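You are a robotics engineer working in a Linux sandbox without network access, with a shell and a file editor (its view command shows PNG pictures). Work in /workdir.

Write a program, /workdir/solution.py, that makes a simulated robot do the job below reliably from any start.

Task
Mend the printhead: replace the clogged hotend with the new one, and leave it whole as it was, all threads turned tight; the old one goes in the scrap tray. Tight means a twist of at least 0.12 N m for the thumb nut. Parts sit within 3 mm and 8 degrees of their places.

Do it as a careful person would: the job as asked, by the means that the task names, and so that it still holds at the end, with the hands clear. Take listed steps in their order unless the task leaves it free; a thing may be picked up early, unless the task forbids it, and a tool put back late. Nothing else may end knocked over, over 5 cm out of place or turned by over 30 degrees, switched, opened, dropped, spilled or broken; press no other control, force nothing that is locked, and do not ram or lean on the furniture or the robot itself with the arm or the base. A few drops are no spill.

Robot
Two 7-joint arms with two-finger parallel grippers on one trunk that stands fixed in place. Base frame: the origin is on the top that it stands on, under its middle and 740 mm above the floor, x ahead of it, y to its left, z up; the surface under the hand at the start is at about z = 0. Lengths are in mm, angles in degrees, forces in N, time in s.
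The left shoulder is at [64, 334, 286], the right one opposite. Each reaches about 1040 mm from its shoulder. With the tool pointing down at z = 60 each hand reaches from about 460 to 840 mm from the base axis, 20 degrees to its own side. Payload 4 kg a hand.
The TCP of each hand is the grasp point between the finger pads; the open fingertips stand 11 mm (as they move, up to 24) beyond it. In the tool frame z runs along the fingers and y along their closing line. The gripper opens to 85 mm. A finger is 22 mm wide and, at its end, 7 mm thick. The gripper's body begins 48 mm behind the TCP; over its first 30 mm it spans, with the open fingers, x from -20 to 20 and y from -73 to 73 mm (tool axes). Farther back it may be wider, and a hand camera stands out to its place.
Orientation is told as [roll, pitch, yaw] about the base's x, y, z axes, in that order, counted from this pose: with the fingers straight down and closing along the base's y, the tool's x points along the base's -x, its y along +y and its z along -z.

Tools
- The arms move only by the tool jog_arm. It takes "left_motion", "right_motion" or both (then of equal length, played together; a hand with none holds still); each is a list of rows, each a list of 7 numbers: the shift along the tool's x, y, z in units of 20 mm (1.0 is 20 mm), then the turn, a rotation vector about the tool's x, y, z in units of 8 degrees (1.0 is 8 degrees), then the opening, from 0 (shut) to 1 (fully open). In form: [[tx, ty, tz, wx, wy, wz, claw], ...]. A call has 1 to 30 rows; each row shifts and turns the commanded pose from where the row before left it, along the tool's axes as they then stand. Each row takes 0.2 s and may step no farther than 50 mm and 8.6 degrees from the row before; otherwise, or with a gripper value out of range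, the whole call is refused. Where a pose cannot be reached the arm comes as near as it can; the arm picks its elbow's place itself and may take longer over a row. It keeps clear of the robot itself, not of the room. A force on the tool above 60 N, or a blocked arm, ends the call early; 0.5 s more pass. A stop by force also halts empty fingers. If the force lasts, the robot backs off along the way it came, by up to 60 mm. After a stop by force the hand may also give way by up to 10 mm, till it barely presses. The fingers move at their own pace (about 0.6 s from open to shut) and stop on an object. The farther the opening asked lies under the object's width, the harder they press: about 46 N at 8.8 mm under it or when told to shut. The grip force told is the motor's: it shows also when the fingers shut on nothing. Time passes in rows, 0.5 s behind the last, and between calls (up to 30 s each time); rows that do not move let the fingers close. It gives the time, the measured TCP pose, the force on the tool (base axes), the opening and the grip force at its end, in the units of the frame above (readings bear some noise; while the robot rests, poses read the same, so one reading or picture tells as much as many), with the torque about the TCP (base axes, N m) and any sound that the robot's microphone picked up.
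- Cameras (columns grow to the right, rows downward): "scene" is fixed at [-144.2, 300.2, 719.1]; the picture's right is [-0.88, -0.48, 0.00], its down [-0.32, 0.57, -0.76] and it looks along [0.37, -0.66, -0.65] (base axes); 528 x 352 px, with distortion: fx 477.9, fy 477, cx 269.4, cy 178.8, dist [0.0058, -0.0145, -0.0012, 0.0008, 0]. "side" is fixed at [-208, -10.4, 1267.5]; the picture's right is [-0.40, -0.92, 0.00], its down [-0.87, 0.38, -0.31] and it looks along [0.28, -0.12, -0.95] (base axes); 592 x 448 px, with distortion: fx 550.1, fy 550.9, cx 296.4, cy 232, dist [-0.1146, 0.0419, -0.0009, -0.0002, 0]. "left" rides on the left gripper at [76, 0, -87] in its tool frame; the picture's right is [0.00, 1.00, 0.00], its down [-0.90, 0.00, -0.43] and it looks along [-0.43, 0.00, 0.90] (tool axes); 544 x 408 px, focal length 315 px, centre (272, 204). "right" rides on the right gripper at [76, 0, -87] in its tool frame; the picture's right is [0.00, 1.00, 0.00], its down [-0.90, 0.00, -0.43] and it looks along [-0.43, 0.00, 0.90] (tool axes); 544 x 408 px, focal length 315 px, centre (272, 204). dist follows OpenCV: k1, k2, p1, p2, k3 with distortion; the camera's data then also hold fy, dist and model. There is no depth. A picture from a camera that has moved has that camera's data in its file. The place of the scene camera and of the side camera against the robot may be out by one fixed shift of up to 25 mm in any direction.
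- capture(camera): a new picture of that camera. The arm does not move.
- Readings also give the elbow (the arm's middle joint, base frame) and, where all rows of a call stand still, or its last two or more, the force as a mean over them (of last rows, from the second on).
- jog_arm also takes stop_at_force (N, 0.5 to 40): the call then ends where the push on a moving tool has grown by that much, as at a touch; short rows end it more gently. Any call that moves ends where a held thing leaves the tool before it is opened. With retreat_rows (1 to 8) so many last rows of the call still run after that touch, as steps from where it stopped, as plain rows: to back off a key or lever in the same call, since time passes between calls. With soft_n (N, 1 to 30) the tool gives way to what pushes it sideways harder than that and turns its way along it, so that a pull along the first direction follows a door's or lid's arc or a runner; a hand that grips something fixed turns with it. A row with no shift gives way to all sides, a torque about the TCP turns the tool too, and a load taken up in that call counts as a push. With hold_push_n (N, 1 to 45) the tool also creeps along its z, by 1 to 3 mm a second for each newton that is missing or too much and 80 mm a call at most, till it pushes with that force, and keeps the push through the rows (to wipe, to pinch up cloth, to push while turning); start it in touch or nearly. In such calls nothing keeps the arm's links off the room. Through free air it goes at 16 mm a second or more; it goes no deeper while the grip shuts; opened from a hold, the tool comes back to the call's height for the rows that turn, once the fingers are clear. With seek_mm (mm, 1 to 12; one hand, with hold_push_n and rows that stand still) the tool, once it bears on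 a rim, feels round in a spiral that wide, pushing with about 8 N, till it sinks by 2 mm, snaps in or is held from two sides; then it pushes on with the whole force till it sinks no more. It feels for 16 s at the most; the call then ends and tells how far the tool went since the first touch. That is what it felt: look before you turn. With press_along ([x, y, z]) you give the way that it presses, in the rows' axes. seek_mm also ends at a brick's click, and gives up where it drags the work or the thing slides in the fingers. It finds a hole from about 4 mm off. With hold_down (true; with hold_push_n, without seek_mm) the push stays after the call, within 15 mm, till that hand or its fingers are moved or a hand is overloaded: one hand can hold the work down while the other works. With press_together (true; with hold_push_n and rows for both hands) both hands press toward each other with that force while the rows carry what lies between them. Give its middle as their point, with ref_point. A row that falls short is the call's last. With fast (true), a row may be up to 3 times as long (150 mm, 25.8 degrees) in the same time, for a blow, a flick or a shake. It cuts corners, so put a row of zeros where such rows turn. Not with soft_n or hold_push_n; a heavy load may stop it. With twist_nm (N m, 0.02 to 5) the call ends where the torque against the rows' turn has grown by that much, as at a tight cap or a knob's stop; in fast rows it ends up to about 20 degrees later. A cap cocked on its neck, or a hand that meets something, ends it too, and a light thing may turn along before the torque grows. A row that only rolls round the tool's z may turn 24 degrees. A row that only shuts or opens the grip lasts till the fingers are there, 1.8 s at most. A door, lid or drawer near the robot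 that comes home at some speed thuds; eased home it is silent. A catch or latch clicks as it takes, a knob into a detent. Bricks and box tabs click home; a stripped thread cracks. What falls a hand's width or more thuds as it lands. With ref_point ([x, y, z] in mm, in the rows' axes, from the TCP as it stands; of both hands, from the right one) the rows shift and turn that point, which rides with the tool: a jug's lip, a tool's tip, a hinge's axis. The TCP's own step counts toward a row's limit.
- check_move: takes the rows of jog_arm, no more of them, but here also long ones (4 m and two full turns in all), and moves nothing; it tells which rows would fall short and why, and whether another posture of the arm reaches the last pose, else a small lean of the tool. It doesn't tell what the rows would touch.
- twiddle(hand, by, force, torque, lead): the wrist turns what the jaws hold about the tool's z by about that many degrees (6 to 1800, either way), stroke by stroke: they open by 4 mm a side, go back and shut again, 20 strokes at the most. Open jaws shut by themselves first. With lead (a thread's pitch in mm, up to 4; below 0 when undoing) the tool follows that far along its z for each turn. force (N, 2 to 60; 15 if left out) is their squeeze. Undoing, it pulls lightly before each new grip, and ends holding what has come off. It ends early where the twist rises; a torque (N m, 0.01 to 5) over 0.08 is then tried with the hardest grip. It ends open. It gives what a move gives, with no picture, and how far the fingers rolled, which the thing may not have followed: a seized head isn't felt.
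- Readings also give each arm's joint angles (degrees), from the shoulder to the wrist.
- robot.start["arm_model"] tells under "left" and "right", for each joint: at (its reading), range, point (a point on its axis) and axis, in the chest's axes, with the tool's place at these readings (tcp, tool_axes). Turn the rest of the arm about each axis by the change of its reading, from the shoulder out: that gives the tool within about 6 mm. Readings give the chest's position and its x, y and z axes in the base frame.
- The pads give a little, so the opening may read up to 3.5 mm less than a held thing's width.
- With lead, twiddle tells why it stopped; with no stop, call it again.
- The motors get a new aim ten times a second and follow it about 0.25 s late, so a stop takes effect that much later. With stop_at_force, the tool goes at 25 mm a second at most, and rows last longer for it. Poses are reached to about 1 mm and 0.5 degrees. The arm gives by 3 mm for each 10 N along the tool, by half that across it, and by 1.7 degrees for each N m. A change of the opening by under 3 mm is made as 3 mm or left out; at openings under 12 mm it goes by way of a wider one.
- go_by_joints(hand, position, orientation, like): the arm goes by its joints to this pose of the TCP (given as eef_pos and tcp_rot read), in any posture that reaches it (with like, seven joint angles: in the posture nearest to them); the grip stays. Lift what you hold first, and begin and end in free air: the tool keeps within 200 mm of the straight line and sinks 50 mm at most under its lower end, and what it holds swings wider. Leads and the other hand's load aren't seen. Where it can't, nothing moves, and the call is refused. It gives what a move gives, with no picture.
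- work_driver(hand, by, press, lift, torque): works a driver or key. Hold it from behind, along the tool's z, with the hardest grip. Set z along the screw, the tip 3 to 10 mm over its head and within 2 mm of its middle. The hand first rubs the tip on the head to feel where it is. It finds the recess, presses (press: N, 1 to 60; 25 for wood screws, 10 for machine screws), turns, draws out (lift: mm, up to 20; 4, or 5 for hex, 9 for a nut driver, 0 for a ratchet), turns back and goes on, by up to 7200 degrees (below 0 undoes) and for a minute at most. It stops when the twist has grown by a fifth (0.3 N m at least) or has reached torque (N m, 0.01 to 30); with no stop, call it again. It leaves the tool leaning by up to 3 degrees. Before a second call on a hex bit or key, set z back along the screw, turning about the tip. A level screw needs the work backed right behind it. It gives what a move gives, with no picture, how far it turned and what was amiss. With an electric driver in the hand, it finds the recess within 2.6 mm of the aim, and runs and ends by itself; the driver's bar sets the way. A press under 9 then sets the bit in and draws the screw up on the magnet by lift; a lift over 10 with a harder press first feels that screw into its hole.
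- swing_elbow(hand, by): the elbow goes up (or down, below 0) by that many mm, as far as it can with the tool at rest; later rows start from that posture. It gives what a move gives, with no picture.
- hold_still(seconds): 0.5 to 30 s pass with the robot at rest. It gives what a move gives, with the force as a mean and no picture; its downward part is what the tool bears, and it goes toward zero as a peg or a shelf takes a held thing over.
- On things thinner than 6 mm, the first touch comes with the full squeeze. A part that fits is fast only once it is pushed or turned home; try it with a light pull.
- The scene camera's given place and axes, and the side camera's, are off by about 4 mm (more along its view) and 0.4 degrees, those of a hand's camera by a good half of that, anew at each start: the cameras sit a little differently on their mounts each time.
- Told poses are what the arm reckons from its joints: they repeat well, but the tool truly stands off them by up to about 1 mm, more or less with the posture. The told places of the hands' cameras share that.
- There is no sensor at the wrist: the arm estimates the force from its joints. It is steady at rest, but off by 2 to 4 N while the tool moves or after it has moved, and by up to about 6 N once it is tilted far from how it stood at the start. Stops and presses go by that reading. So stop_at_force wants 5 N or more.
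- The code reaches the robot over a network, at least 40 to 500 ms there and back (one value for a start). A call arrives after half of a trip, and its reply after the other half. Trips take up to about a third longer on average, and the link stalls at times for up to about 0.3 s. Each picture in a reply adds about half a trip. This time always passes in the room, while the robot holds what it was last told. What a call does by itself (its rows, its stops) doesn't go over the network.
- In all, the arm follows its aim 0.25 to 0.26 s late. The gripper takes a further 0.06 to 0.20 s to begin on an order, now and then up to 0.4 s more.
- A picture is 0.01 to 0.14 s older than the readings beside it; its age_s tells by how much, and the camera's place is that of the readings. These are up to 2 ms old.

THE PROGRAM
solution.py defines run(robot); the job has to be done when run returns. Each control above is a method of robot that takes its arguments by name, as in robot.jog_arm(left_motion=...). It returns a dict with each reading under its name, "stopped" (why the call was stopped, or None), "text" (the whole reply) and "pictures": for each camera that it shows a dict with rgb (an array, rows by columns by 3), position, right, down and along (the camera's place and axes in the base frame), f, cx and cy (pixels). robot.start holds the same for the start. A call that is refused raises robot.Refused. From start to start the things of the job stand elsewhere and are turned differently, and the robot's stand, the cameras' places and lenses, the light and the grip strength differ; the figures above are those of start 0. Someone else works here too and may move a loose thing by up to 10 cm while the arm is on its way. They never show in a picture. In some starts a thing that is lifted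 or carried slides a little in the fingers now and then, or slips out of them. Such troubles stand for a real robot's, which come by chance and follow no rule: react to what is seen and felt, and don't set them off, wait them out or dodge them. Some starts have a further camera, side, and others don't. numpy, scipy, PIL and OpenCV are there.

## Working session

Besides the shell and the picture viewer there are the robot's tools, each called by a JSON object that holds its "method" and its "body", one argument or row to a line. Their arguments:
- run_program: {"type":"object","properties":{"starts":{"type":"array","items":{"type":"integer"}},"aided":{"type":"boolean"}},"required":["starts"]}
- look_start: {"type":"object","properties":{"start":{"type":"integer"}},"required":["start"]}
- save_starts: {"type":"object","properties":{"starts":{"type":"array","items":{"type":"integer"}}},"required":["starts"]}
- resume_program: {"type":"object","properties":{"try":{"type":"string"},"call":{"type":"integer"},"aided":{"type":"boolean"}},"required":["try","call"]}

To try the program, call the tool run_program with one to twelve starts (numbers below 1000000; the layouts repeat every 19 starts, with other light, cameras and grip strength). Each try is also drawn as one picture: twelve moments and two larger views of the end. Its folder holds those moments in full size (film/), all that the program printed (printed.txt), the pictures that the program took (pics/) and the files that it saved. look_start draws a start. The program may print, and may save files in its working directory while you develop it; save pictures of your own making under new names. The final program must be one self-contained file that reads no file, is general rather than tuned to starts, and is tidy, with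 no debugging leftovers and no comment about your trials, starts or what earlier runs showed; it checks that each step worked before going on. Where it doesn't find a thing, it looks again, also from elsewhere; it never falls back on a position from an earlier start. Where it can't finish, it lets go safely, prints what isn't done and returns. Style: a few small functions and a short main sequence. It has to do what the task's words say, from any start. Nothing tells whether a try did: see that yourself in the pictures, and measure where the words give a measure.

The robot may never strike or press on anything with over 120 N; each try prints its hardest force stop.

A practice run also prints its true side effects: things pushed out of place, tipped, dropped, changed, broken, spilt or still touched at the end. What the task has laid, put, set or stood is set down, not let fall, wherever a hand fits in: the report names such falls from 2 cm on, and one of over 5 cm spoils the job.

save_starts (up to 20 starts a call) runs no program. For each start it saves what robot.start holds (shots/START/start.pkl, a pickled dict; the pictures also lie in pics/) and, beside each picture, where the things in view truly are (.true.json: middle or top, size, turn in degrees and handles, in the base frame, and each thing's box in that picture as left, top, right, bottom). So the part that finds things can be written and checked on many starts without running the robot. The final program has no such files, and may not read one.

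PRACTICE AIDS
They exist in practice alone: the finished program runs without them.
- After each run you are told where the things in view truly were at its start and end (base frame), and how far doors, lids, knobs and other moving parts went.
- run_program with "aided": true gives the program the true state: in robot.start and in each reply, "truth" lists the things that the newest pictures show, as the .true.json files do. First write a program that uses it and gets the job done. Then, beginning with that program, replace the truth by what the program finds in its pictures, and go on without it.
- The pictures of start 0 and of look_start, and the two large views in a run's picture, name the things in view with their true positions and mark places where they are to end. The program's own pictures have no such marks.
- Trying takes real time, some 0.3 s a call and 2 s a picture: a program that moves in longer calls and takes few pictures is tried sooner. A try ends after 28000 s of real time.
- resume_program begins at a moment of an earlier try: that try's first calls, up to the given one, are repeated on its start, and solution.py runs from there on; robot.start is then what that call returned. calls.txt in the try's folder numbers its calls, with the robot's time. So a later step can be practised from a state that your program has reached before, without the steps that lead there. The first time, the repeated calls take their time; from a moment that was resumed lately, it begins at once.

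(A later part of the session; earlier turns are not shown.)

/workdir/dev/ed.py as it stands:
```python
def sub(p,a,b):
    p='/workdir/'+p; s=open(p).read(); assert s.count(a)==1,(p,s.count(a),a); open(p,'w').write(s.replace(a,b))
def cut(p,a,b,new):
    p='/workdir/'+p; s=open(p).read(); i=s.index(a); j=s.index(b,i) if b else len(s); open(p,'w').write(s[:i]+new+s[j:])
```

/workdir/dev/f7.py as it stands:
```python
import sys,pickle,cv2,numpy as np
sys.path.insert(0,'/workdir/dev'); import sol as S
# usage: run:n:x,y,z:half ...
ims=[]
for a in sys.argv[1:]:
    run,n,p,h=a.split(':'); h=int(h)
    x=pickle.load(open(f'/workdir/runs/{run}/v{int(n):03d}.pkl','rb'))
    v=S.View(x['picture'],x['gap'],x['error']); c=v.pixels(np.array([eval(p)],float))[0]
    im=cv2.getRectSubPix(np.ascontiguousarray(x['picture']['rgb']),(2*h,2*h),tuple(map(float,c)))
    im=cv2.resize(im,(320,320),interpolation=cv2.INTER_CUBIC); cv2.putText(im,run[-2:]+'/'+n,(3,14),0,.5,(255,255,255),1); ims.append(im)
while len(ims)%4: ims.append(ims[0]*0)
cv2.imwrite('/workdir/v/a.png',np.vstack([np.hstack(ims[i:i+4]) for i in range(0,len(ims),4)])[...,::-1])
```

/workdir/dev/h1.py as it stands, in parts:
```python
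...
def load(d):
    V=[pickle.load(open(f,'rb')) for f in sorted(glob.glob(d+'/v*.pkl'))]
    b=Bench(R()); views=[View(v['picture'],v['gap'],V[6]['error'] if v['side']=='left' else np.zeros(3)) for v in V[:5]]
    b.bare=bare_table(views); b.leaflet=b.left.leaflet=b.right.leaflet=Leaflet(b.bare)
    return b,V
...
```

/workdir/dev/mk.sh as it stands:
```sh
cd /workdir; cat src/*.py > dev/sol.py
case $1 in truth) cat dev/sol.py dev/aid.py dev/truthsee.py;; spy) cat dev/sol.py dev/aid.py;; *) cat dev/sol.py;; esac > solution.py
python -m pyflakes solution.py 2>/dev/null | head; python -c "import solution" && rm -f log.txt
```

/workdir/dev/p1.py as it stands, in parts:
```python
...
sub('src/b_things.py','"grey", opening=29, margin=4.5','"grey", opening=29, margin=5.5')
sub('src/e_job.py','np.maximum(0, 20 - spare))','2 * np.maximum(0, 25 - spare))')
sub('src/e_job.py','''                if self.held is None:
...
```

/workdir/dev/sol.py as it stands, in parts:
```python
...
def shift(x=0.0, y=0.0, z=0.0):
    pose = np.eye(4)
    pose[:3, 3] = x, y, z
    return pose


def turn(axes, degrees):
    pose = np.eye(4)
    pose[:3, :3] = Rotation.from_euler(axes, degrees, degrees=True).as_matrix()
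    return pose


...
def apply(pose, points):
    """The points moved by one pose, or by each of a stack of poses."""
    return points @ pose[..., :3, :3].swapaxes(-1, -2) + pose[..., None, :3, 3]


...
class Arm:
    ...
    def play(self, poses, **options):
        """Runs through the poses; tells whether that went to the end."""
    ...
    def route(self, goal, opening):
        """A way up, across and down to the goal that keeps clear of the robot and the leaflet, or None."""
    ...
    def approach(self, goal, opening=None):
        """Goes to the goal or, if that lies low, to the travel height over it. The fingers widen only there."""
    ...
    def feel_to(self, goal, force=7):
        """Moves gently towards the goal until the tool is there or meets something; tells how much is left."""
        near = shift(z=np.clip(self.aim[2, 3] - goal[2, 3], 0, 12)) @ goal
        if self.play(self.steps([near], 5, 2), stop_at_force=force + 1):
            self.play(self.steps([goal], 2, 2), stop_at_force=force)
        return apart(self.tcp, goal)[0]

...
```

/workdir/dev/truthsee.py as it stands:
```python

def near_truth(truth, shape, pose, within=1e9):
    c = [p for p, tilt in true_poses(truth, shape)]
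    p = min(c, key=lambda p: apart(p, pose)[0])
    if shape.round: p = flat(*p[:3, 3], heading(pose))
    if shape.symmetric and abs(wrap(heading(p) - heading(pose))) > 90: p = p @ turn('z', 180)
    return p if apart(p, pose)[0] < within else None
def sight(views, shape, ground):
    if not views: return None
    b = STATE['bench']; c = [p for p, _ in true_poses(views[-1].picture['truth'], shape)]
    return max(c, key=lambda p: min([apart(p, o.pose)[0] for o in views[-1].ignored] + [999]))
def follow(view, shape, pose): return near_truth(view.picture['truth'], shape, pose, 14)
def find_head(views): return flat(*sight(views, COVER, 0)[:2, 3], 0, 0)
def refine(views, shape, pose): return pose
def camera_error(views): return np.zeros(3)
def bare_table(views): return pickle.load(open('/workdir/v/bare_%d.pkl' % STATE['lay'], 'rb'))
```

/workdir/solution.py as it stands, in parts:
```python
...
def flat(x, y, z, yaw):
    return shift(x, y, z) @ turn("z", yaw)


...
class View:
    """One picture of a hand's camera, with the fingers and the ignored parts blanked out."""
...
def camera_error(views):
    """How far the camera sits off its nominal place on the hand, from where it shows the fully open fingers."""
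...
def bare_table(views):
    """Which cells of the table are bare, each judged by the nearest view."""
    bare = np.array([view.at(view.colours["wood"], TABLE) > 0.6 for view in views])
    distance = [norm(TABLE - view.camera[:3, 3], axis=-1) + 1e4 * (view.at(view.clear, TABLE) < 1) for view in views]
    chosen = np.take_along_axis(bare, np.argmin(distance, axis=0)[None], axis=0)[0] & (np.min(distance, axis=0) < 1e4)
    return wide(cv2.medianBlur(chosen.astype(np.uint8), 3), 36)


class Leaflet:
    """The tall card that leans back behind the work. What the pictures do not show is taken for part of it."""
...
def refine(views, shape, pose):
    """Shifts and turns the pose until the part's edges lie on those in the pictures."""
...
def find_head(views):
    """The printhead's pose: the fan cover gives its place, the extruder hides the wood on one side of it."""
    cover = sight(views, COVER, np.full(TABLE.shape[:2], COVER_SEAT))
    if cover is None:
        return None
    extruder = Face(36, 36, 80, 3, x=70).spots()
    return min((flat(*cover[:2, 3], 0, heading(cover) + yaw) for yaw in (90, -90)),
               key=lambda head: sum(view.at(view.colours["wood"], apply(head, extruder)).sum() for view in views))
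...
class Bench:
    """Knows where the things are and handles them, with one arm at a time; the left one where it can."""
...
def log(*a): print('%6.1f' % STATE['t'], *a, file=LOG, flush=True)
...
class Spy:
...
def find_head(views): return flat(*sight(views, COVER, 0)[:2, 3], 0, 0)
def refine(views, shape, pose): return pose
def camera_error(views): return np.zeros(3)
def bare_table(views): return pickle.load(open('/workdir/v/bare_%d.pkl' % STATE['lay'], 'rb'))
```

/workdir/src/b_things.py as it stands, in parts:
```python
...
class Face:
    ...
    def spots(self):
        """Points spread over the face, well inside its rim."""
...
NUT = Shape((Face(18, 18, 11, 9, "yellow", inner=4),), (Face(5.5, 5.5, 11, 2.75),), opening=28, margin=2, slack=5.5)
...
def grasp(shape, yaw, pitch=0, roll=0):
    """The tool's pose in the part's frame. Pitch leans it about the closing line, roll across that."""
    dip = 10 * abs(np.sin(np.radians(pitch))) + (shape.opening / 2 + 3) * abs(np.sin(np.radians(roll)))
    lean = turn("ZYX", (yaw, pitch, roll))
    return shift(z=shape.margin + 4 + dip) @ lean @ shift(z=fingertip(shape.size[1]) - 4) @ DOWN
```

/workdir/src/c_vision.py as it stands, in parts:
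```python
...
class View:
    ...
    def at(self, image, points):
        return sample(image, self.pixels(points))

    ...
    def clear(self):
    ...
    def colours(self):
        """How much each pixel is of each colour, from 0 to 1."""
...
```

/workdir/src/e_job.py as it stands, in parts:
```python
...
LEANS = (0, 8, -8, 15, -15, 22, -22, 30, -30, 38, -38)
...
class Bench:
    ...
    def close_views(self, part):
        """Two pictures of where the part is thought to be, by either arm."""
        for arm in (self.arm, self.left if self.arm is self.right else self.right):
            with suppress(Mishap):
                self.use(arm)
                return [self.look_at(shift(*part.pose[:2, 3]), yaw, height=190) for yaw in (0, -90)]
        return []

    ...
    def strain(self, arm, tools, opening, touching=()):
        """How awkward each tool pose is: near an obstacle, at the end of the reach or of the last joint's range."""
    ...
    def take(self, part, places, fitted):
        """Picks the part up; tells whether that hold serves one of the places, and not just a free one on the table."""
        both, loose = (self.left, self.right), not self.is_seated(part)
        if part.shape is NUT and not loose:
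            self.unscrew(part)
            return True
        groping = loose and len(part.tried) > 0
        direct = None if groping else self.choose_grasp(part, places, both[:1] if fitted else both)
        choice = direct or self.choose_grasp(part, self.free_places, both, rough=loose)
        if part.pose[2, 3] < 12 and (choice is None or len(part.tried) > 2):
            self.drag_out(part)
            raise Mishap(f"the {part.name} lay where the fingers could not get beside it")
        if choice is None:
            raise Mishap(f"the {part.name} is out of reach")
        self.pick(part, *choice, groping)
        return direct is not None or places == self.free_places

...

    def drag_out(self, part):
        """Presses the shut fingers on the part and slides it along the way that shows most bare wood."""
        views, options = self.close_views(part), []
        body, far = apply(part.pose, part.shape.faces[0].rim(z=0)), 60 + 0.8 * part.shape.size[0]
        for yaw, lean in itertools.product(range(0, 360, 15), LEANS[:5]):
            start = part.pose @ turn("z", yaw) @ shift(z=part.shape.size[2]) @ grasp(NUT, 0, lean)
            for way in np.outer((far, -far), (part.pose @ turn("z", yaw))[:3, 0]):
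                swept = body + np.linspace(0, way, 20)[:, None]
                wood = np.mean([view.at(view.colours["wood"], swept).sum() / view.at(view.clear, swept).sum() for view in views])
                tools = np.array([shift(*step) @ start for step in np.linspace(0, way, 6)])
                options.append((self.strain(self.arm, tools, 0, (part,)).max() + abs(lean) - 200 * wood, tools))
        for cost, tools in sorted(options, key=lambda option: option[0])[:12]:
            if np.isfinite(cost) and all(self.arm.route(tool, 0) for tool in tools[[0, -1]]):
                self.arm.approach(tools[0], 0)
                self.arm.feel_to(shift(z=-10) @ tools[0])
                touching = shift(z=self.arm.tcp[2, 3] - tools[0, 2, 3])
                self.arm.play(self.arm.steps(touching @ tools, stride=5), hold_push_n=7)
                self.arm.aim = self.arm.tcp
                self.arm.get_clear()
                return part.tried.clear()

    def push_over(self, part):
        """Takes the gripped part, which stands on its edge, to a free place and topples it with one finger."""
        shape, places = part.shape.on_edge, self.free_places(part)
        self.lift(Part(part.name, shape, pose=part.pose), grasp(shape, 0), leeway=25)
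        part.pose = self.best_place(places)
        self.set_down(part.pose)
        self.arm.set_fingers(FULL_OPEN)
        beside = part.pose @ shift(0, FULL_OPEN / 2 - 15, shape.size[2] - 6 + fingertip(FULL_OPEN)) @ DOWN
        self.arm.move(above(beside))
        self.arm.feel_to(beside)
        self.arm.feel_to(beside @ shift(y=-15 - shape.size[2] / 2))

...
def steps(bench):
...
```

```bash
cd /workdir && cat > dev/mkres.py <<'EOF'
"""mkres.py RUN N 'python statements with b' [part=x,y,z,yaw ...]: spy build that resumes at the N-th picture of RUN."""
import sys,os,glob,json,pickle,base64,zlib,cv2,numpy as np
os.system('sh /workdir/dev/mk.sh spy'); sys.path.insert(0,'/workdir/dev'); import sol as S
run,n,code=sys.argv[1],int(sys.argv[2]),sys.argv[3]; d=f'/workdir/runs/{run}/'
caps=[l.split()[0] for l in open(d+'calls.txt') if 'capture' in l]
fs=sorted((f for f in glob.glob(d+'pics/*.json') if int(os.path.basename(f).split('_')[0])>0),key=lambda f:int(os.path.basename(f).split('_')[0]))
def view(f,err,gap=85.3):
    p=json.load(open(f)); p['rgb']=cv2.imread(f[:-4]+'png')[...,::-1].copy(); return S.View(p,gap,err)
z=np.zeros(3); er=S.camera_error([view(f,z) for f in fs[:2]]); el=S.camera_error([view(f,z) for f in fs[2:5]])
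views=[view(f,er) for f in fs[:2]]+[view(f,el) for f in fs[2:5]]
if os.path.exists(d+f'v{n:03d}.pkl'):
    x=pickle.load(open(d+f'v{n:03d}.pkl','rb')); head,poses=x['head'],x['poses']
else:
    seat=S.flat(0,0,55,90); head=S.refine([view(f,el,60) for f in fs[5:7]],S.COVER,S.find_head(views)@seat)@S.inv(seat); poses={}
for a in sys.argv[4:]:
    k,v=a.split('='); poses[k]=S.flat(*eval(v))
s0=pickle.load(open('/workdir/shots/0/start.pkl','rb'))
st=dict(head=head.tolist(),poses={k:v.tolist() for k,v in poses.items()},er=er.tolist(),el=el.tolist(),bare=S.bare_table(views).tolist(),side='right' if 'right' in fs[n-1] else 'left',start={k:json.loads(json.dumps(s0[k],default=lambda a:a.tolist())) for k in ('arm_model','chest position')})
open('/workdir/solution.py','a').write(f'''
import base64, zlib, json
ST = json.loads(zlib.decompress(base64.b64decode({base64.b64encode(zlib.compress(json.dumps(st).encode()))!r})))
def run(robot):
    spy = Spy(robot); spy.start = {{**ST['start'], **robot.start}}
    try:
        b = Bench(spy); b.head, b.bare = np.array(ST['head']), np.array(ST['bare']); b.arm = getattr(b, ST['side'])
        b.leaflet = b.left.leaflet = b.right.leaflet = Leaflet(b.bare); b.left.camera_error, b.right.camera_error = np.array(ST['el']), np.array(ST['er'])
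        b.arm.opening = min(85, b.arm.gap)
        for p in b.parts: p.pose = np.array(ST['poses'][p.name])
        {code}
    except Exception: log(traceback.format_exc()); print(traceback.format_exc()[-600:])
''')
print('resume',run,'at call',int(caps[n-1])-1)
EOF
grep -n capture runs/023_start140/calls.txt | grep -n ' 1073.3' ; python dev/mkres.py 023_start140 29 "b.recover(b.clamp); b.bring(b.clamp, b.seat_places, fitted=True)" 'left thumb nut=116,-114,0,0' 'right thumb nut=172,-96,0,0' 'fan cover=308,-81,0,90' 'hotend clamp=181,-159,0,16' 'clogged hotend=223,-462,4,82' 'new hotend=170,-300,36,0' 'scrap tray=220,-494,0,82'; grep capture runs/023_start140/calls.txt | sed -n 26,30p
```

```text
31:663:663 1073.3 s capture
resume 023_start140 at call 633
603 997.5 s capture
610 1005.1 s capture
628 1031.3 s capture
634 1037.6 s capture
645 1046.4 s capture
```

```bash
cd /workdir && python dev/mkres.py 023_start140 31 "b.recover(b.clamp); b.bring(b.clamp, b.seat_places, fitted=True)" 'left thumb nut=116,-114,0,0' 'right thumb nut=172,-96,0,0' 'fan cover=308,-81,0,90' 'hotend clamp=181,-159,0,16' 'clogged hotend=223,-462,4,82' 'new hotend=170,-300,36,0' 'scrap tray=220,-494,0,82'
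```

```text
resume 023_start140 at call 662
```

{"method": "resume_program", "body": {
  "try": "023_start140",
  "call": 662,
  "aided": true
}}

```text
start 140: the program ran to its end; ended at 1609 s after 419 calls; force stops 0; side effects: none; picture: runs/024_start140/film.png
truly, at the start (base frame, mm): new hotend middle [66.0, -590.0, 7.0], turned 110.0 degrees; fan cover middle [170.0, -300.0, 61.0], turned -90.0 degrees; thumb nut middle [170.0, -266.0, 72.0], turned -90.0 degrees; thumb nut middle [170.0, -334.0, 72.0], turned -90.0 degrees; clogged hotend middle [158.0, -300.0, 43.0], turned -90.0 degrees; scrap top [220.0, -494.0, 4.0], turned 82.0 degrees; leaflet middle [465.0, -355.0, 133.0], turned -75.0 degrees; tape measure middle [520.0, 0.0, 33.0], turned 82.0 degrees; scrap tray middle [220.0, -494.0, 11.0], turned 82.0 degrees
truly, at the end (base frame, mm): new hotend middle [158.0, -299.0, 43.0], turned -92.0 degrees; hotend clamp middle [256.0, -34.0, 7.0], turned -160.0 degrees; fan cover middle [325.0, -93.0, 6.0], turned -93.0 degrees; thumb nut middle [111.0, -96.0, 6.0], turned 11.0 degrees; thumb nut middle [135.0, 91.0, 6.0], turned -25.0 degrees; clogged hotend middle [223.0, -474.0, 11.0], turned -8.0 degrees; scrap top [220.0, -494.0, 4.0], turned 82.0 degrees; parts rest middle [255.0, -33.0, 6.0], turned -70.0 degrees; black plug middle [170.0, 211.0, 6.0], turned -90.0 degrees; tape measure middle [520.0, 0.0, 33.0], turned 82.0 degrees; black plug middle [170.0, 259.0, 6.0], turned -90.0 degrees; black lead middle [49.0, 235.0, 3.0]; leaflet middle [465.0, -355.0, 133.0], turned -75.0 degrees; scrap tray middle [220.0, -494.0, 11.0], turned 82.0 degrees
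trying again: the fingers met something beside the hotend clamp
trying again: the hotend clamp is not in the fingers
trying again: the hotend clamp is not in the fingers
trying again: the hotend clamp lay where the fingers could not get beside it
trying again: the fingers met something beside the hotend clamp
trying again: the hotend clamp is not in the fingers
trying again: the hotend clamp is not in the fingers
trying again: the hotend clamp lay where the fingers could not get beside it
trying again: the fingers met something beside the hotend clamp
trying again: the hotend clamp is not in the fingers
trying again: the hotend clamp is not in the fingers
trying again: the hotend clamp lay where the fingers could not get beside it
trying again: the fingers met something beside the hotend clamp
trying again: the hotend clamp is not in the fingers
Traceback (most recent call last):
  File "solution.py", line 1383, in run
    b.recover(b.clamp); b.bring(b.clamp, b.seat_places, fitted=True)
                        ~~~~~~~^^^^^^^^^^^^^^^^^^^^^^^^^^^^^^^^^^^^^
  File "solution.py", line 1343, in g
    try: r = f(self, *a, **k)
             ~^^^^^^^^^^^^^^^
  File "solution.py", line 1045, in bring
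    raise Stuck(f"the {part.name} could not be brought to its place")
<run_path>.Stuck: the hotend clamp could not be brought to its place
```

```bash
cd /workdir && grep -v chk runs/024_start140/log.txt | grep -A22 '> drag_out' | sed -E 's/ +/ /g; s/ T -?[0-9.]+ q.*\] / /; s/(new|cover|nut|clo|tray)\[[^ ]* [^ ]* [^ ]*//g; s/ +/ /g' | cut -c1-170 | head -52; python - <<'EOF'
import json,glob
for f in glob.glob('/workdir/shots/0/pics/*.true.json'):
    for t in json.load(open(f))['things']:
        if t['name']=='parts rest': print(t); raise SystemExit
EOF
```

```text
1190.1 > drag_out hotend clamp 
1197.0 jog l 11 [192.0, -160.5, 189.2] [-0.1, -0.1, -179.6] g 59.9 0.0 F [0.6, -1.3, -0.7] 
1198.1 jog l 1 [191.9, -160.6, 189.3] [-0.2, -0.1, -179.8] g 59.9 0.2 F [0.6, -1.2, -0.7] 
1199.1 jog l 1 [191.9, -160.6, 189.3] [-0.2, -0.1, -179.8] g 59.9 0.0 F [0.6, -1.2, -0.7] 
1199.1 pic 12 clamp[182, -162, 7]/-165/0 
1203.3 jog l 11 [182.3, -170.4, 189.6] [-0.1, -0.4, 90.1] g 59.9 0.0 F [0.7, -1.5, -0.3] 
1204.4 jog l 1 [182.1, -170.4, 189.6] [-0.1, -0.4, 90.3] g 59.9 0.1 F [0.7, -1.5, -0.3] 
1205.4 jog l 1 [182.1, -170.4, 189.5] [-0.1, -0.4, 90.3] g 59.9 0.1 F [0.7, -1.5, -0.3] 
1205.4 pic 13 clamp[182, -162, 7]/-165/0 
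1209.2 jog l 4 [181.5, -160.7, 124.6] [0.0, -0.2, 75.1] g 0.0 39.1 F [1.9, -0.4, 0.5] 
1210.2 jog l 1 [181.5, -160.5, 124.5] [0.0, -0.2, 75.1] g 0.0 38.9 F [2.0, -0.4, 0.5] 
1214.9 jog l 19 {'stop_at_force': 8} [181.5, -159.6, 33.2] [0.1, -0.3, 75.1] g 0.0 39.4 F [0.9, -0.2, 0.3] 
1216.5 jog l 6 {'stop_at_force': 7} [181.6, -160.7, 33.1] [0.1, -0.2, 75.1] g 0.0 39.7 F [-0.5, 0.2, 1.2] stopped in row 4 (left hand): the force on the tool changed by a
1223.3 jog l 30 {'hold_push_n': 7} [213.4, -44.7, 33.0] [-0.2, 0.1, 75.0] g 0.0 39.8 F [-0.6, -4.1, 7.0] 
1224.3 jog l 1 {'hold_push_n': 7} [214.9, -40.5, 32.9] [-0.1, 0.1, 75.1] g 0.0 40.1 F [-1.7, -2.8, 6.9] 
1225.8 jog l 3 [214.4, -37.3, 122.5] [0.0, 0.1, 75.1] g 0.0 39.7 F [1.5, -1.0, -1.5] 
1225.8 > recover hotend clamp 
1225.8 > back_off 
1227.5 jog l 1 [214.6, -37.7, 121.7] [0.1, 0.0, 75.1] g 28.0 0.1 F [0.8, -1.4, -1.0] 
1228.5 jog l 1 [214.6, -37.7, 121.7] [0.1, 0.0, 75.1] g 28.0 0.0 F [0.8, -1.4, -1.0] 
1228.5 > search hotend clamp 
1228.5 spot hotend clamp 0.0 (181.7 -160.7 0.0 y15.0 t0) 0 head (169.9 -299.5 0.0 y0.2 t0)
1233.4 jog l 15 [192.4, -158.0, 185.8] [-0.2, -0.2, -180.0] g 28.0 0.0 F [0.3, -0.9, 0.1] 
--
1346.4 > drag_out hotend clamp 
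1353.2 jog l 11 [223.6, -42.4, 190.0] [0.3, 0.0, 179.8] g 59.9 0.0 F [0.2, 0.3, -1.0] 
1354.2 jog l 1 [223.6, -42.4, 190.0] [0.3, 0.0, 179.8] g 59.9 0.1 F [0.0, 0.3, -1.1] 
1355.2 jog l 1 [223.6, -42.5, 190.0] [0.3, 0.0, 179.8] g 59.9 0.1 F [0.0, 0.2, -1.1] 
1355.2 pic 25 clamp[215, -44, 7]/-164/0 
1359.2 jog l 11 [213.6, -51.8, 190.1] [0.0, 0.0, 89.8] g 59.9 0.0 F [0.5, -0.1, -1.2] 
1360.2 jog l 1 [213.4, -51.7, 190.0] [0.0, 0.0, 89.9] g 59.9 0.1 F [0.5, -0.1, -1.2] 
1361.3 jog l 1 [213.4, -51.7, 190.0] [0.0, 0.0, 89.9] g 59.9 0.0 F [0.5, -0.1, -1.2] 
1361.3 pic 26 clamp[215, -44, 7]/-164/0 
1365.2 jog l 3 [213.7, -41.7, 125.1] [0.1, 0.0, 91.8] g 0.0 40.3 F [0.8, 0.1, 1.0] 
1366.3 jog l 1 [213.7, -41.7, 125.2] [0.1, 0.0, 91.8] g 0.0 40.4 F [0.7, 0.1, 1.0] 
1370.8 jog l 19 {'stop_at_force': 8} [213.3, -42.4, 33.6] [0.0, 0.0, 91.7] g 0.0 40.3 F [0.6, -1.0, 1.3] 
1372.4 jog l 6 {'stop_at_force': 7} [213.8, -43.0, 33.3] [0.1, 0.0, 91.8] g 0.0 40.2 F [0.5, 0.0, 0.1] stopped in row 4 (left hand): the force on the tool changed by as m
1379.3 jog l 30 {'hold_push_n': 7} [210.2, 79.5, 32.8] [0.0, 0.1, 91.8] g 0.0 39.8 F [-0.4, -3.7, 4.4] 
1380.3 jog l 1 {'hold_push_n': 7} [210.7, 82.9, 32.8] [0.0, 0.3, 91.7] g 0.0 40.1 F [0.4, -5.0, 8.7] 
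1381.8 jog l 3 [209.7, 85.4, 122.6] [-0.2, 0.2, 91.7] g 0.0 40.4 F [-0.3, -1.0, -1.2] 
1381.8 > recover hotend clamp 
1381.8 > back_off 
1383.6 jog l 1 [209.7, 85.1, 122.5] [0.0, 0.1, 91.7] g 28.0 0.1 F [0.1, -1.3, -1.3] 
1384.6 jog l 1 [209.7, 85.1, 122.5] [0.0, 0.1, 91.7] g 28.0 0.0 F [0.2, -1.3, -1.3] 
1384.6 > search hotend clamp 
1384.6 spot hotend clamp 0.0 (213.8 -42.3 0.0 y16.7 t0) 0 head (169.9 -299.5 0.0 y0.2 t0)
1389.3 jog l 13 [222.7, -40.5, 187.0] [-0.2, -0.1, 179.9] g 28.0 0.2 F [0.8, 0.4, -0.6] 
--
1502.8 > drag_out hotend clamp 
1509.2 jog l 11 [223.1, 76.2, 190.0] [0.0, -0.1, -179.9] g 59.9 0.0 F [-0.3, 0.0, -2.1] 
1510.2 jog l 1 [223.1, 76.2, 189.9] [0.0, -0.2, 180.0] g 59.9 0.0 F [-0.3, 0.0, -2.1] 
1511.3 jog l 1 [223.1, 76.2, 190.0] [0.0, -0.1, 180.0] g 59.9 0.2 F [-0.3, 0.0, -2.1] 
{'name': 'parts rest', 'centre': [169.0, 47.0, 6.0], 'size': [60.0, 150.0, 12.0], 'yaw': -108.0, 'tilt': 0, 'foot_top_z': [0.0, 12.0], 'box': [196, 231, 223, 296]}
```

```bash
cd /workdir && cat > /tmp/e2.py <<'EOF'
import sys; sys.path.insert(0,'/workdir/dev')
from ed import sub, cut
J='src/e_job.py'
cut(J, "    def drag_out(self, part):", "    def push_over(", '''    def drag_out(self, part):
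        """Presses the shut fingers on the part and slides it out into the open, the way that shows least besides wood."""
        views = [View(view.picture, view.gap, view.error, [part]) for view in self.close_views(part)]
        length, _, height = part.shape.size
        body, options = apply(part.pose @ shift(z=-height), part.shape.faces[0].spots()), []
        for yaw, lean, far in itertools.product(range(0, 360, 15), LEANS[:5], (45 + length, -45 - length)):
            way = np.linspace(0, far * (part.pose @ turn("z", yaw))[:3, 0], 25)
            wood, seen = (np.max([view.at(image(view), body + way[:, None]) for view in views], axis=0, initial=0)
                          for image in (lambda view: view.colours["wood"], lambda view: view.clear))
            tools = np.array([shift(*step) @ part.pose @ shift(z=height) @ grasp(NUT, yaw, lean) for step in way[::6]])
            options.append((self.strain(self.arm, tools, 0, (part,)).max() + abs(lean) + 1000 * np.mean(seen - wood), tools))
        for cost, tools in sorted(options, key=lambda option: option[0])[:12]:
            if np.isfinite(cost) and all(self.arm.route(tool, 0) for tool in tools[[0, -1]]):
                self.arm.approach(tools[0], 0)
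                self.arm.feel_to(shift(z=-10) @ tools[0])
                self.arm.play(self.arm.steps(shift(z=self.arm.tcp[2, 3] - tools[0, 2, 3]) @ tools, stride=5), hold_push_n=6)
                self.arm.aim, part.pose = self.arm.tcp, tools[-1] @ inv(tools[0]) @ part.pose
                return part.tried.clear()

''')
EOF
python /tmp/e2.py && python dev/mkres.py 023_start140 31 "b.recover(b.clamp); b.drag_out(b.clamp); b.recover(b.clamp); b.bring(b.clamp, b.seat_places, fitted=True)" 'left thumb nut=116,-114,0,0' 'right thumb nut=172,-96,0,0' 'fan cover=308,-81,0,90' 'hotend clamp=181,-159,0,16' 'clogged hotend=223,-462,4,82' 'new hotend=170,-300,36,0' 'scrap tray=220,-494,0,82'
```

```text
resume 023_start140 at call 662
```

{"method": "resume_program", "body": {
  "try": "023_start140",
  "call": 662,
  "aided": true
}}

```text
start 140: the program ran to its end; ended at 1200 s after 86 calls; force stops 0; side effects: ph rest tipped; picture: runs/025_start140/film.png
truly, at the start (base frame, mm): new hotend middle [66.0, -590.0, 7.0], turned 110.0 degrees; fan cover middle [170.0, -300.0, 61.0], turned -90.0 degrees; thumb nut middle [170.0, -266.0, 72.0], turned -90.0 degrees; thumb nut middle [170.0, -334.0, 72.0], turned -90.0 degrees; clogged hotend middle [158.0, -300.0, 43.0], turned -90.0 degrees; scrap top [220.0, -494.0, 4.0], turned 82.0 degrees; leaflet middle [465.0, -355.0, 133.0], turned -75.0 degrees; tape measure middle [520.0, 0.0, 33.0], turned 82.0 degrees; scrap tray middle [220.0, -494.0, 11.0], turned 82.0 degrees
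truly, at the end (base frame, mm): new hotend middle [158.0, -300.0, 43.0], turned -92.0 degrees; hotend clamp middle [170.0, -301.0, 53.0], turned -90.0 degrees; fan cover middle [315.0, -79.0, 6.0], turned -98.0 degrees; clogged hotend middle [223.0, -474.0, 11.0], turned -8.0 degrees; scrap top [220.0, -494.0, 4.0], turned 82.0 degrees; scrap tray middle [220.0, -494.0, 11.0], turned 82.0 degrees; parts rest middle [60.0, -109.0, 6.0], turned 81.0 degrees; leaflet middle [465.0, -355.0, 133.0], turned -75.0 degrees
```

```bash
cd /workdir && grep -v chk runs/025_start140/log.txt | grep -A75 '> drag_out' | sed -E 's/ +/ /g; s/ T -?[0-9.]+ q.*\] / /; s/(new|cover|nut|clo|tray)\[[^ ]* [^ ]* [^ ]*//g; s/ +/ /g; s/stopped in row.*/STOP/' | grep -v "jog l 1 \[" | cut -c1-150 | head -56
```

```text
1084.7 > drag_out hotend clamp 
1089.8 jog l 11 [192.5, -169.4, 189.5] [0.1, 0.1, -179.9] g 60.8 0.1 F [0.6, -0.1, 0.4] 
1091.9 pic 3 clamp[184, -170, 11]/-165/17 
1096.0 jog l 11 [183.2, -178.9, 189.6] [-0.2, 0.1, 90.1] g 60.8 0.0 F [0.9, 1.0, -0.6] 
1098.0 pic 4 clamp[184, -170, 11]/-165/17 
1104.2 jog l 15 [183.8, -168.9, 124.8] [0.0, 0.2, -165.0] g 0.0 39.9 F [2.2, 0.8, 0.3] 
1110.1 jog l 19 {'stop_at_force': 8} [183.5, -169.3, 38.6] [0.1, 0.2, -165.1] g 0.0 40.6 F [1.0, -0.2, 1.0] STOP
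1116.8 jog l 29 {'hold_push_n': 6} [58.1, -201.8, 30.6] [-0.1, 0.1, -165.0] g 0.0 40.0 F [3.8, -0.7, 6.5] 
1116.8 > recover hotend clamp 
1116.8 > back_off 
1120.2 jog l 3 [58.9, -201.4, 122.2] [-0.3, 0.0, -165.0] g 27.7 0.0 F [0.6, -1.0, -1.2] 
1120.2 > search hotend clamp 
1120.2 spot hotend clamp 0.0 (58.2 -201.7 -0.0 y14.8 t0) 0 head (169.9 -299.5 0.0 y0.2 t0)
1125.6 jog l 13 [68.5, -161.2, 186.2] [-0.3, 0.1, 180.0] g 27.7 0.1 F [1.9, 0.0, -0.6] 
1129.9 pic 5 clamp[66, -202, 3]/-165/0 
1133.4 jog l 8 [97.5, -191.0, 190.3] [0.1, 0.1, 119.6] g 59.9 0.1 F [0.4, 0.8, -0.5] 
1135.4 pic 6 clamp[66, -202, 3]/-165/0 
1135.4 spot hotend clamp 0.93 (66.4 -202.1 0.0 y15.0 t0) 2 err [-0.4 0.2 0. ] 0.0 head (169.9 -299.5 0.0 y0.2 t0)
1135.4 > bring hotend clamp seat_places {'fitted': True}
1135.4 > pick hotend clamp (7.3 -0.0 26.9 y180.0 t22) (7.3 -0.0 26.9 y180.0 t22) 
1143.9 jog l 24 [73.1, -201.2, 125.7] [0.1, 21.9, 15.0] g 42.0 0.2 F [-0.7, 0.8, 1.2] 
1146.0 pic 7 clamp[66, -202, 3]/-165/0 
1146.0 confirm hotend clamp (65.3 -201.6 0.0 y14.9 t0) moved 1.2 like 0.99 err [ 0.6 -0.6 0. ] -0.1
1152.3 jog l 18 {'stop_at_force': 8} [72.3, -200.4, 39.4] [0.1, 22.0, 15.0] g 42.0 0.2 F [-0.6, -1.0, 1.0] 
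1154.4 jog l 6 {'stop_at_force': 7} [72.4, -200.3, 28.0] [0.1, 22.0, 15.1] g 42.0 0.0 F [0.4, -1.4, 1.9] 
1161.0 jog l 20 {'stop_at_force': 9} [72.8, -199.6, 124.9] [0.0, 21.9, 15.1] g 30.0 49.8 F [-0.3, -0.7, -3.2] 
1162.0 jog l 1 {'stop_at_force': 8} [72.5, -199.6, 124.4] [0.1, 22.0, 15.1] g 30.0 49.7 F [-0.3, -0.7, -3.2] 
1163.0 > put seat_places 
1163.0 > set_down (169.9 -299.5 50.0 y90.2 t0) 
1170.1 jog l 22 [169.5, -293.4, 124.4] [0.0, 22.3, 90.1] g 30.0 49.6 F [3.4, 1.8, -0.3] 
1173.6 jog l 8 {'stop_at_force': 8} [170.3, -292.7, 85.7] [0.1, 22.3, 90.3] g 30.0 50.3 F [1.6, -0.2, 0.9] 
1175.8 jog l 6 {'stop_at_force': 7} [170.2, -293.7, 79.7] [0.1, 22.4, 90.2] g 30.0 50.3 F [2.3, 0.3, 1.4] STOP
1193.2 jog l 3 {'hold_push_n': 8, 'seek_mm': 3} [170.7, -294.0, 78.7] [-0.1, 21.4, 89.6] g 30.0 49.9 F [3.5, 8.3, 5.8] 
1196.1 jog l 2 [170.2, -298.3, 122.5] [0.0, 22.1, 90.2] g 42.0 0.0 F [2.6, 1.0, -1.2] 
1198.9 pic 8 clamp[170, -301, 53]/-90/0 
1198.9 confirm hotend clamp (169.9 -300.3 50.0 y89.9 t0) moved 0.8 like 0.91 err [-0.7 -0.1 -0. ] -0.1
```

View /workdir/runs/025_start140/film.png

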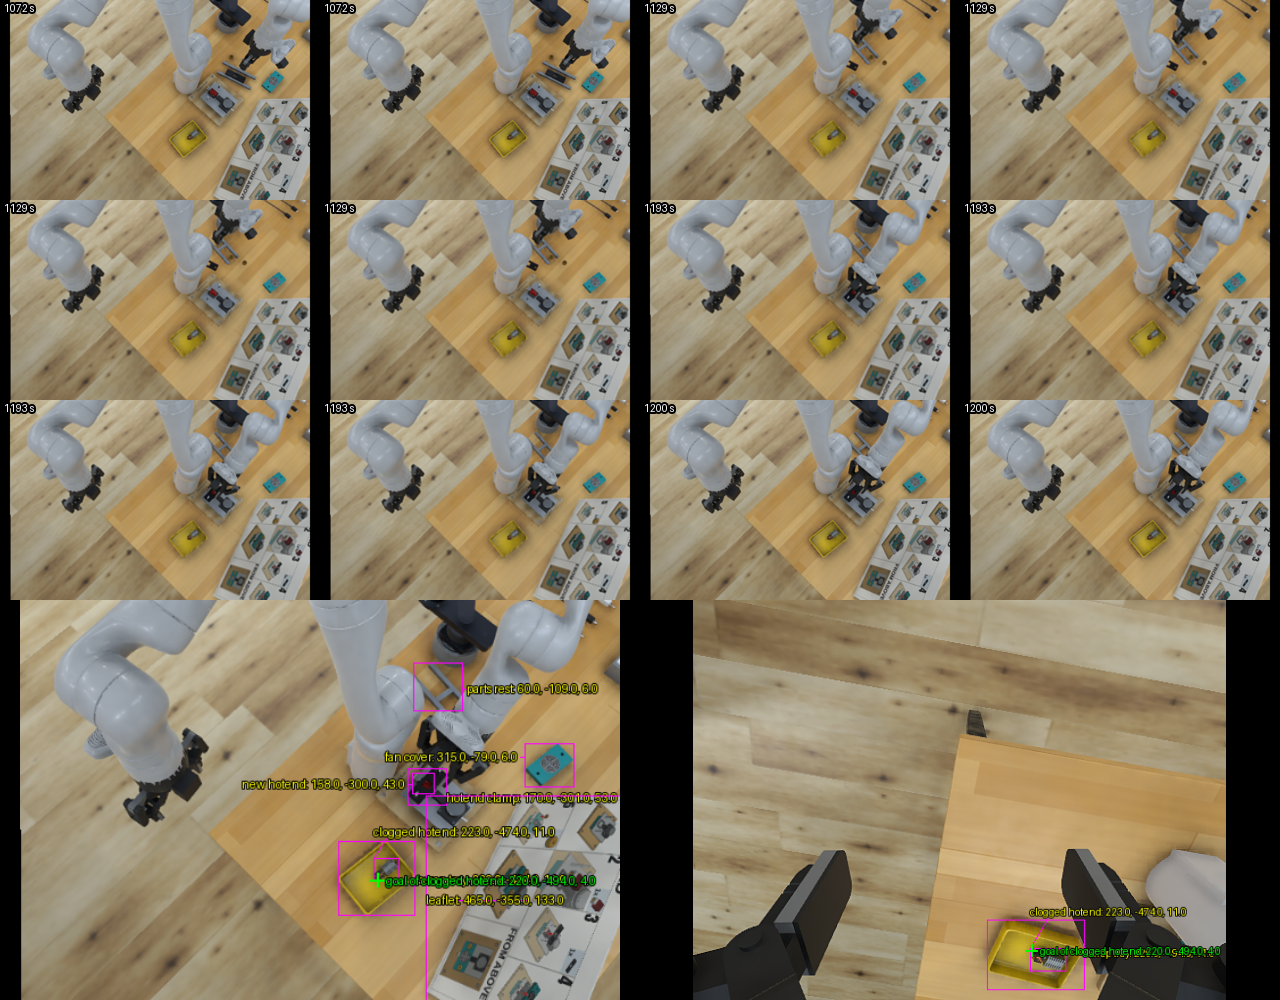

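```bash
cd /workdir && python dev/f7.py 025_start140:3:184,-170,11:130 025_start140:4:184,-170,11:130 025_start140:5:70,-150,5:150 025_start140:6:70,-150,5:150; python - <<'EOF'
import pickle
for n in (1,3,5,6,7):
    x=pickle.load(open(f'/workdir/runs/025_start140/v{n:03d}.pkl','rb'))
    print(n,[(t['centre'],t['yaw'],t['tilt']) for t in x['picture']['truth'] if t['name']=='parts rest'])
EOF
```

```text
1 [([184.0, -162.0, 6.0], -75.0, 0)]
3 [([184.0, -162.0, 6.0], -75.0, 0)]
5 [([60.0, -109.0, 6.0], 81.0, 180)]
6 [([60.0, -109.0, 6.0], 81.0, 180)]
7 [([60.0, -109.0, 6.0], 81.0, 180)]
```

View /workdir/v/a.png

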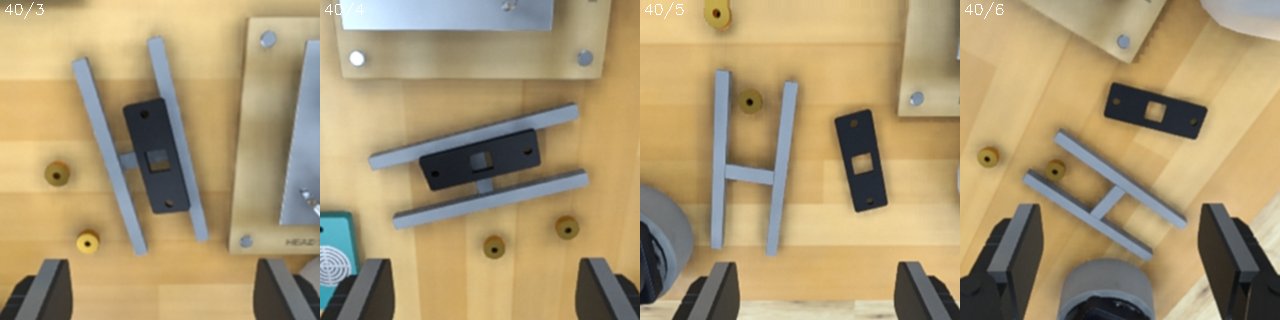

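```bash
cd /workdir && python - <<'EOF'
import sys; sys.path.insert(0,'/workdir/dev')
from ed import sub
sub('src/e_job.py',"stride=5), hold_push_n=6)","stride=5), hold_push_n=4)")
sub('src/e_job.py',"len(part.tried) > 2)","len(part.tried) > 3)")
EOF
python dev/mkres.py 023_start140 31 "b.recover(b.clamp); b.bring(b.clamp, b.seat_places, fitted=True)" 'left thumb nut=116,-114,0,0' 'right thumb nut=172,-96,0,0' 'fan cover=308,-81,0,90' 'hotend clamp=181,-159,0,16' 'clogged hotend=223,-462,4,82' 'new hotend=170,-300,36,0' 'scrap tray=220,-494,0,82'
```

```text
resume 023_start140 at call 662
```

{"method": "resume_program", "body": {
  "try": "023_start140",
  "call": 662,
  "aided": true
}}

```text
start 140: the program ran to its end; ended at 1514 s after 345 calls; force stops 1, the hardest at 60 N; side effects: none; picture: runs/026_start140/film.png
truly, at the start (base frame, mm): new hotend middle [66.0, -590.0, 7.0], turned 110.0 degrees; fan cover middle [170.0, -300.0, 61.0], turned -90.0 degrees; thumb nut middle [170.0, -266.0, 72.0], turned -90.0 degrees; thumb nut middle [170.0, -334.0, 72.0], turned -90.0 degrees; clogged hotend middle [158.0, -300.0, 43.0], turned -90.0 degrees; scrap top [220.0, -494.0, 4.0], turned 82.0 degrees; leaflet middle [465.0, -355.0, 133.0], turned -75.0 degrees; tape measure middle [520.0, 0.0, 33.0], turned 82.0 degrees; scrap tray middle [220.0, -494.0, 11.0], turned 82.0 degrees
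truly, at the end (base frame, mm): new hotend middle [158.0, -299.0, 43.0], turned -92.0 degrees; hotend clamp middle [169.0, -299.0, 53.0], turned -90.0 degrees; fan cover middle [308.0, -81.0, 6.0], turned -90.0 degrees; clogged hotend middle [223.0, -474.0, 11.0], turned -8.0 degrees; scrap top [220.0, -494.0, 4.0], turned 82.0 degrees; parts rest middle [143.0, -170.0, 6.0], turned -75.0 degrees; scrap tray middle [220.0, -494.0, 11.0], turned 82.0 degrees; leaflet middle [465.0, -355.0, 133.0], turned -75.0 degrees
trying again: the fingers met something beside the hotend clamp
trying again: the hotend clamp is not in the fingers
trying again: the hotend clamp is not in the fingers
trying again: the hotend clamp is not in the fingers
trying again: the hotend clamp lay where the fingers could not get beside it
trying again: the fingers met something beside the hotend clamp
trying again: the hotend clamp is not in the fingers
trying again: the hotend clamp is not in the fingers
trying again: the hotend clamp is not in the fingers
trying again: the hotend clamp lay where the fingers could not get beside it
```

```bash
cd /workdir; cat > dev/sh.sh <<'EOF'
# sh.sh RUN: short log
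grep -v chk /workdir/runs/$1/log.txt | sed -E 's/ +/ /g; s/ T -?[0-9.]+ q.*\] / /; s/stopped in row.*/STOP/; s/ head \(.*//; s/\{.stop_at_force.: /{/' | grep -v "jog . [0-9]* \[" | sed -E "s/(${2:-tray})\[[^ ]* [^ ]* [^ ]*//g; s/ +/ /g" | grep -vE '> (recover|back_off|search|put|set_down)|spot .* 0.0 \(.*\) 0 ' | cut -c1-${3:-130}
EOF
sh dev/sh.sh 026_start140 'new|cover|nut|clo|tray' | head -70
```

```text
1074.0 spot hotend clamp 0.0 (181.0 -159.0 0.0 y16.0 t0) 0
1078.4 pic 1 clamp[184, -170, 11]/-165/17 
1084.6 pic 2 clamp[184, -170, 11]/-165/17 
1084.6 spot hotend clamp 0.94 (182.8 -168.7 0.0 y14.8 t0) 2 err [ 0.8 -1.6 -4. ] -0.2
1084.6 > bring hotend clamp seat_places {'fitted': True}
1084.6 > pick hotend clamp (7.3 -0.0 26.9 y180.0 t22) (7.3 -0.0 26.9 y180.0 t22) 
1092.4 pic 3 clamp[184, -170, 11]/-165/17 
1092.4 confirm hotend clamp (183.9 -168.9 0.0 y14.9 t0) moved 1.1 like 0.98 err [-0.2 -1.1 -4. ] -0.1
1098.5 jog l 18 {8} [192.2, -167.5, 39.4] [0.0, 21.9, 15.0] g 41.7 0.1 F [0.8, 0.7, 1.3] 
1100.7 jog l 6 {7} [192.2, -168.1, 29.9] [0.1, 21.9, 15.0] g 42.0 0.7 F [-0.8, 0.5, 6.9] 
1101.8 jog l 1 {8} [192.1, -168.0, 30.0] [0.1, 21.8, 15.0] g 41.7 0.4 F [0.7, -0.3, 7.2] 
1103.0 jog l 2 {7} [192.1, -168.0, 29.9] [0.2, 21.8, 15.1] g 42.0 0.9 F [0.5, 0.1, 10.4] 
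1104.0 jog l 1 {8} [191.6, -167.5, 29.7] [-0.1, 22.0, 14.9] g 42.0 0.8 F [2.6, -1.1, 12.0] 
1105.2 jog l 2 {7} [191.7, -167.7, 29.6] [0.1, 22.0, 15.0] g 42.0 2.2 F [2.1, -0.5, 17.3] 
1105.2 < pick !! the fingers met something beside the hotend clamp | clamp[183, -167, 11]/-165/17 
1108.3 jog l 4 {8} [198.5, -152.4, 116.4] [-0.2, 22.2, 15.0] g 41.7 0.0 F [-0.3, -1.1, -0.9] 
1109.3 jog l 1 {7} [198.6, -152.6, 116.3] [-0.1, 22.2, 15.0] g 41.7 0.1 F [-0.3, -1.1, -0.9] 
1110.3 spot hotend clamp 0.0 (183.9 -168.9 0.0 y14.9 t0) 0
1118.9 pic 4 clamp[179, -162, 11]/-165/16 
1125.1 pic 5 clamp[179, -162, 11]/-165/16 
1125.1 spot hotend clamp 0.94 (178.5 -160.2 0.0 y15.2 t0) 2 err [ 0. -1.8 -4. ] 0.2
1125.1 > pick hotend clamp (26.0 0.0 24.6 y0.0 t0) (26.0 0.0 24.6 y0.0 t0) 
1134.0 pic 6 clamp[179, -162, 11]/-165/16 
1134.0 confirm hotend clamp (176.4 -162.1 0.0 y15.3 t0) moved 2.9 like 0.94 err [ 2.6 -0.5 -4. ] 0.3
1135.7 > grope_for hotend clamp (201.5 -155.3 24.6 y15.3 t0) 
1140.7 jog l 20 {8} [201.2, -156.4, 34.5] [0.2, -0.2, -165.1] g 41.7 0.0 F [1.1, 0.0, 1.8] STOP
1143.6 < pick !! the hotend clamp is not in the fingers | clamp[179, -160, 7]/-165/0 
1146.4 spot hotend clamp 0.0 (176.4 -162.1 0.0 y15.3 t0) 0
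1151.7 pic 7 clamp[179, -160, 7]/-165/0 
1157.9 pic 8 clamp[179, -160, 7]/-165/0 
1157.9 spot hotend clamp 0.95 (178.9 -159.0 0.0 y15.1 t0) 2 err [-0.2 -1. -4. ] 0.1
1157.9 > pick hotend clamp (-26.0 0.0 24.6 y0.0 t0) (-26.0 0.0 24.6 y0.0 t0) 
1167.1 pic 9 clamp[179, -160, 7]/-165/0 
1167.1 confirm hotend clamp (178.5 -160.3 0.0 y15.2 t0) moved 1.3 like 0.99 err [ 0.5 0.1 -4. ] 0.2
1168.8 > grope_for hotend clamp (153.4 -167.1 24.6 y15.2 t0) 
1173.7 jog l 20 {8} [153.3, -166.6, 34.5] [-0.1, 0.0, -164.6] g 42.0 0.1 F [0.7, 0.1, 0.8] STOP
1176.7 < pick !! the hotend clamp is not in the fingers | clamp[179, -161, 7]/-165/0 
1179.6 spot hotend clamp 0.0 (178.5 -160.3 0.0 y15.2 t0) 0
1184.7 pic 10 clamp[179, -161, 7]/-165/0 
1190.9 pic 11 clamp[179, -161, 7]/-165/0 
1190.9 spot hotend clamp 0.96 (178.8 -159.8 0.0 y15.1 t0) 2 err [-0.1 -1.2 -4. ] 0.1
1190.9 > pick hotend clamp (0.0 0.0 24.6 y0.0 t0) (0.0 0.0 24.6 y0.0 t0) 
1200.2 pic 12 clamp[179, -161, 7]/-165/0 
1200.2 confirm hotend clamp (178.1 -161.0 0.0 y15.1 t0) moved 1.4 like 0.97 err [ 0.9 -0.2 -4. ] 0.1
1201.9 > grope_for hotend clamp (178.1 -161.0 24.6 y15.1 t0) 
1207.0 jog l 20 {8} [178.8, -160.9, 34.7] [-0.2, 0.2, -164.9] g 42.0 0.1 F [-0.3, -0.1, 1.6] STOP
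1209.9 < pick !! the hotend clamp is not in the fingers | clamp[179, -162, 7]/-165/0 
1212.8 spot hotend clamp 0.0 (178.1 -161.0 0.0 y15.1 t0) 0
1217.8 pic 13 clamp[179, -162, 7]/-165/0 
1225.2 pic 14 clamp[179, -162, 7]/-165/0 
1225.2 spot hotend clamp 0.97 (178.9 -160.3 0.0 y14.9 t0) 2 err [-0.3 -1.6 -4. ] -0.1
1225.2 > drag_out hotend clamp 
1233.8 pic 15 clamp[179, -162, 7]/-165/0 
1240.1 pic 16 clamp[179, -162, 7]/-165/0 
1251.5 jog l 19 {8} [178.8, -160.9, 33.5] [-0.2, -0.1, -165.6] g 0.0 40.2 F [0.6, -1.0, 1.0] 
1253.0 jog l 6 {7} [179.0, -161.2, 33.1] [-0.1, -0.1, -165.6] g 0.0 40.4 F [1.1, 0.1, 1.3] STOP
1258.9 jog l 29 {'hold_push_n': 4} [74.7, -185.9, 29.2] [-0.1, 0.0, -164.7] g 0.0 40.2 F [1.2, 0.0, 1.5] STOP
1262.0 spot hotend clamp 0.0 (54.3 -193.6 -0.0 y14.9 t0) 0
1266.8 pic 17 clamp[97, -186, 3]/-166/0 
1272.5 pic 18 clamp[97, -186, 3]/-166/0 
1272.5 spot hotend clamp 0.96 (98.1 -185.0 0.0 y14.3 t0) 2 err [-1.3 -0.7 0. ] 0.3
1272.5 > pick hotend clamp (7.3 -0.0 26.9 y180.0 t22) (7.3 -0.0 26.9 y180.0 t22) 
1283.3 pic 19 clamp[97, -186, 3]/-166/0 
1283.3 confirm hotend clamp (97.1 -185.1 0.0 y14.0 t0) moved 0.9 like 1.00 err [-0.4 -0.8 0. ] 0.0
1289.4 jog l 18 {8} [105.2, -184.1, 39.4] [0.0, 21.9, 13.9] g 42.0 0.0 F [0.1, -2.1, 2.2] 
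1291.2 jog l 6 {7} [105.2, -184.4, 36.7] [0.0, 21.9, 14.0] g 42.0 0.0 F [0.8, -0.5, 2.1] STOP
1292.2 jog l 1 {8} [103.8, -182.6, 36.8] [0.0, 21.9, 13.9] g 42.0 0.1 F [1.1, -1.8, 0.6] 
1293.8 jog l 5 {7} [103.9, -182.9, 36.8] [0.0, 21.9, 14.0] g 42.0 0.1 F [0.4, -1.4, 0.5] STOP
1294.8 jog l 1 {8} [104.0, -183.0, 37.0] [0.4, 22.1, 14.1] g 42.0 0.1 F [-0.8, -1.5, 0.0] 
1296.3 jog l 5 {7} [104.3, -183.8, 36.8] [0.1, 22.1, 14.0] g 42.0 0.0 F [-1.0, -0.3, 0.2] STOP
```

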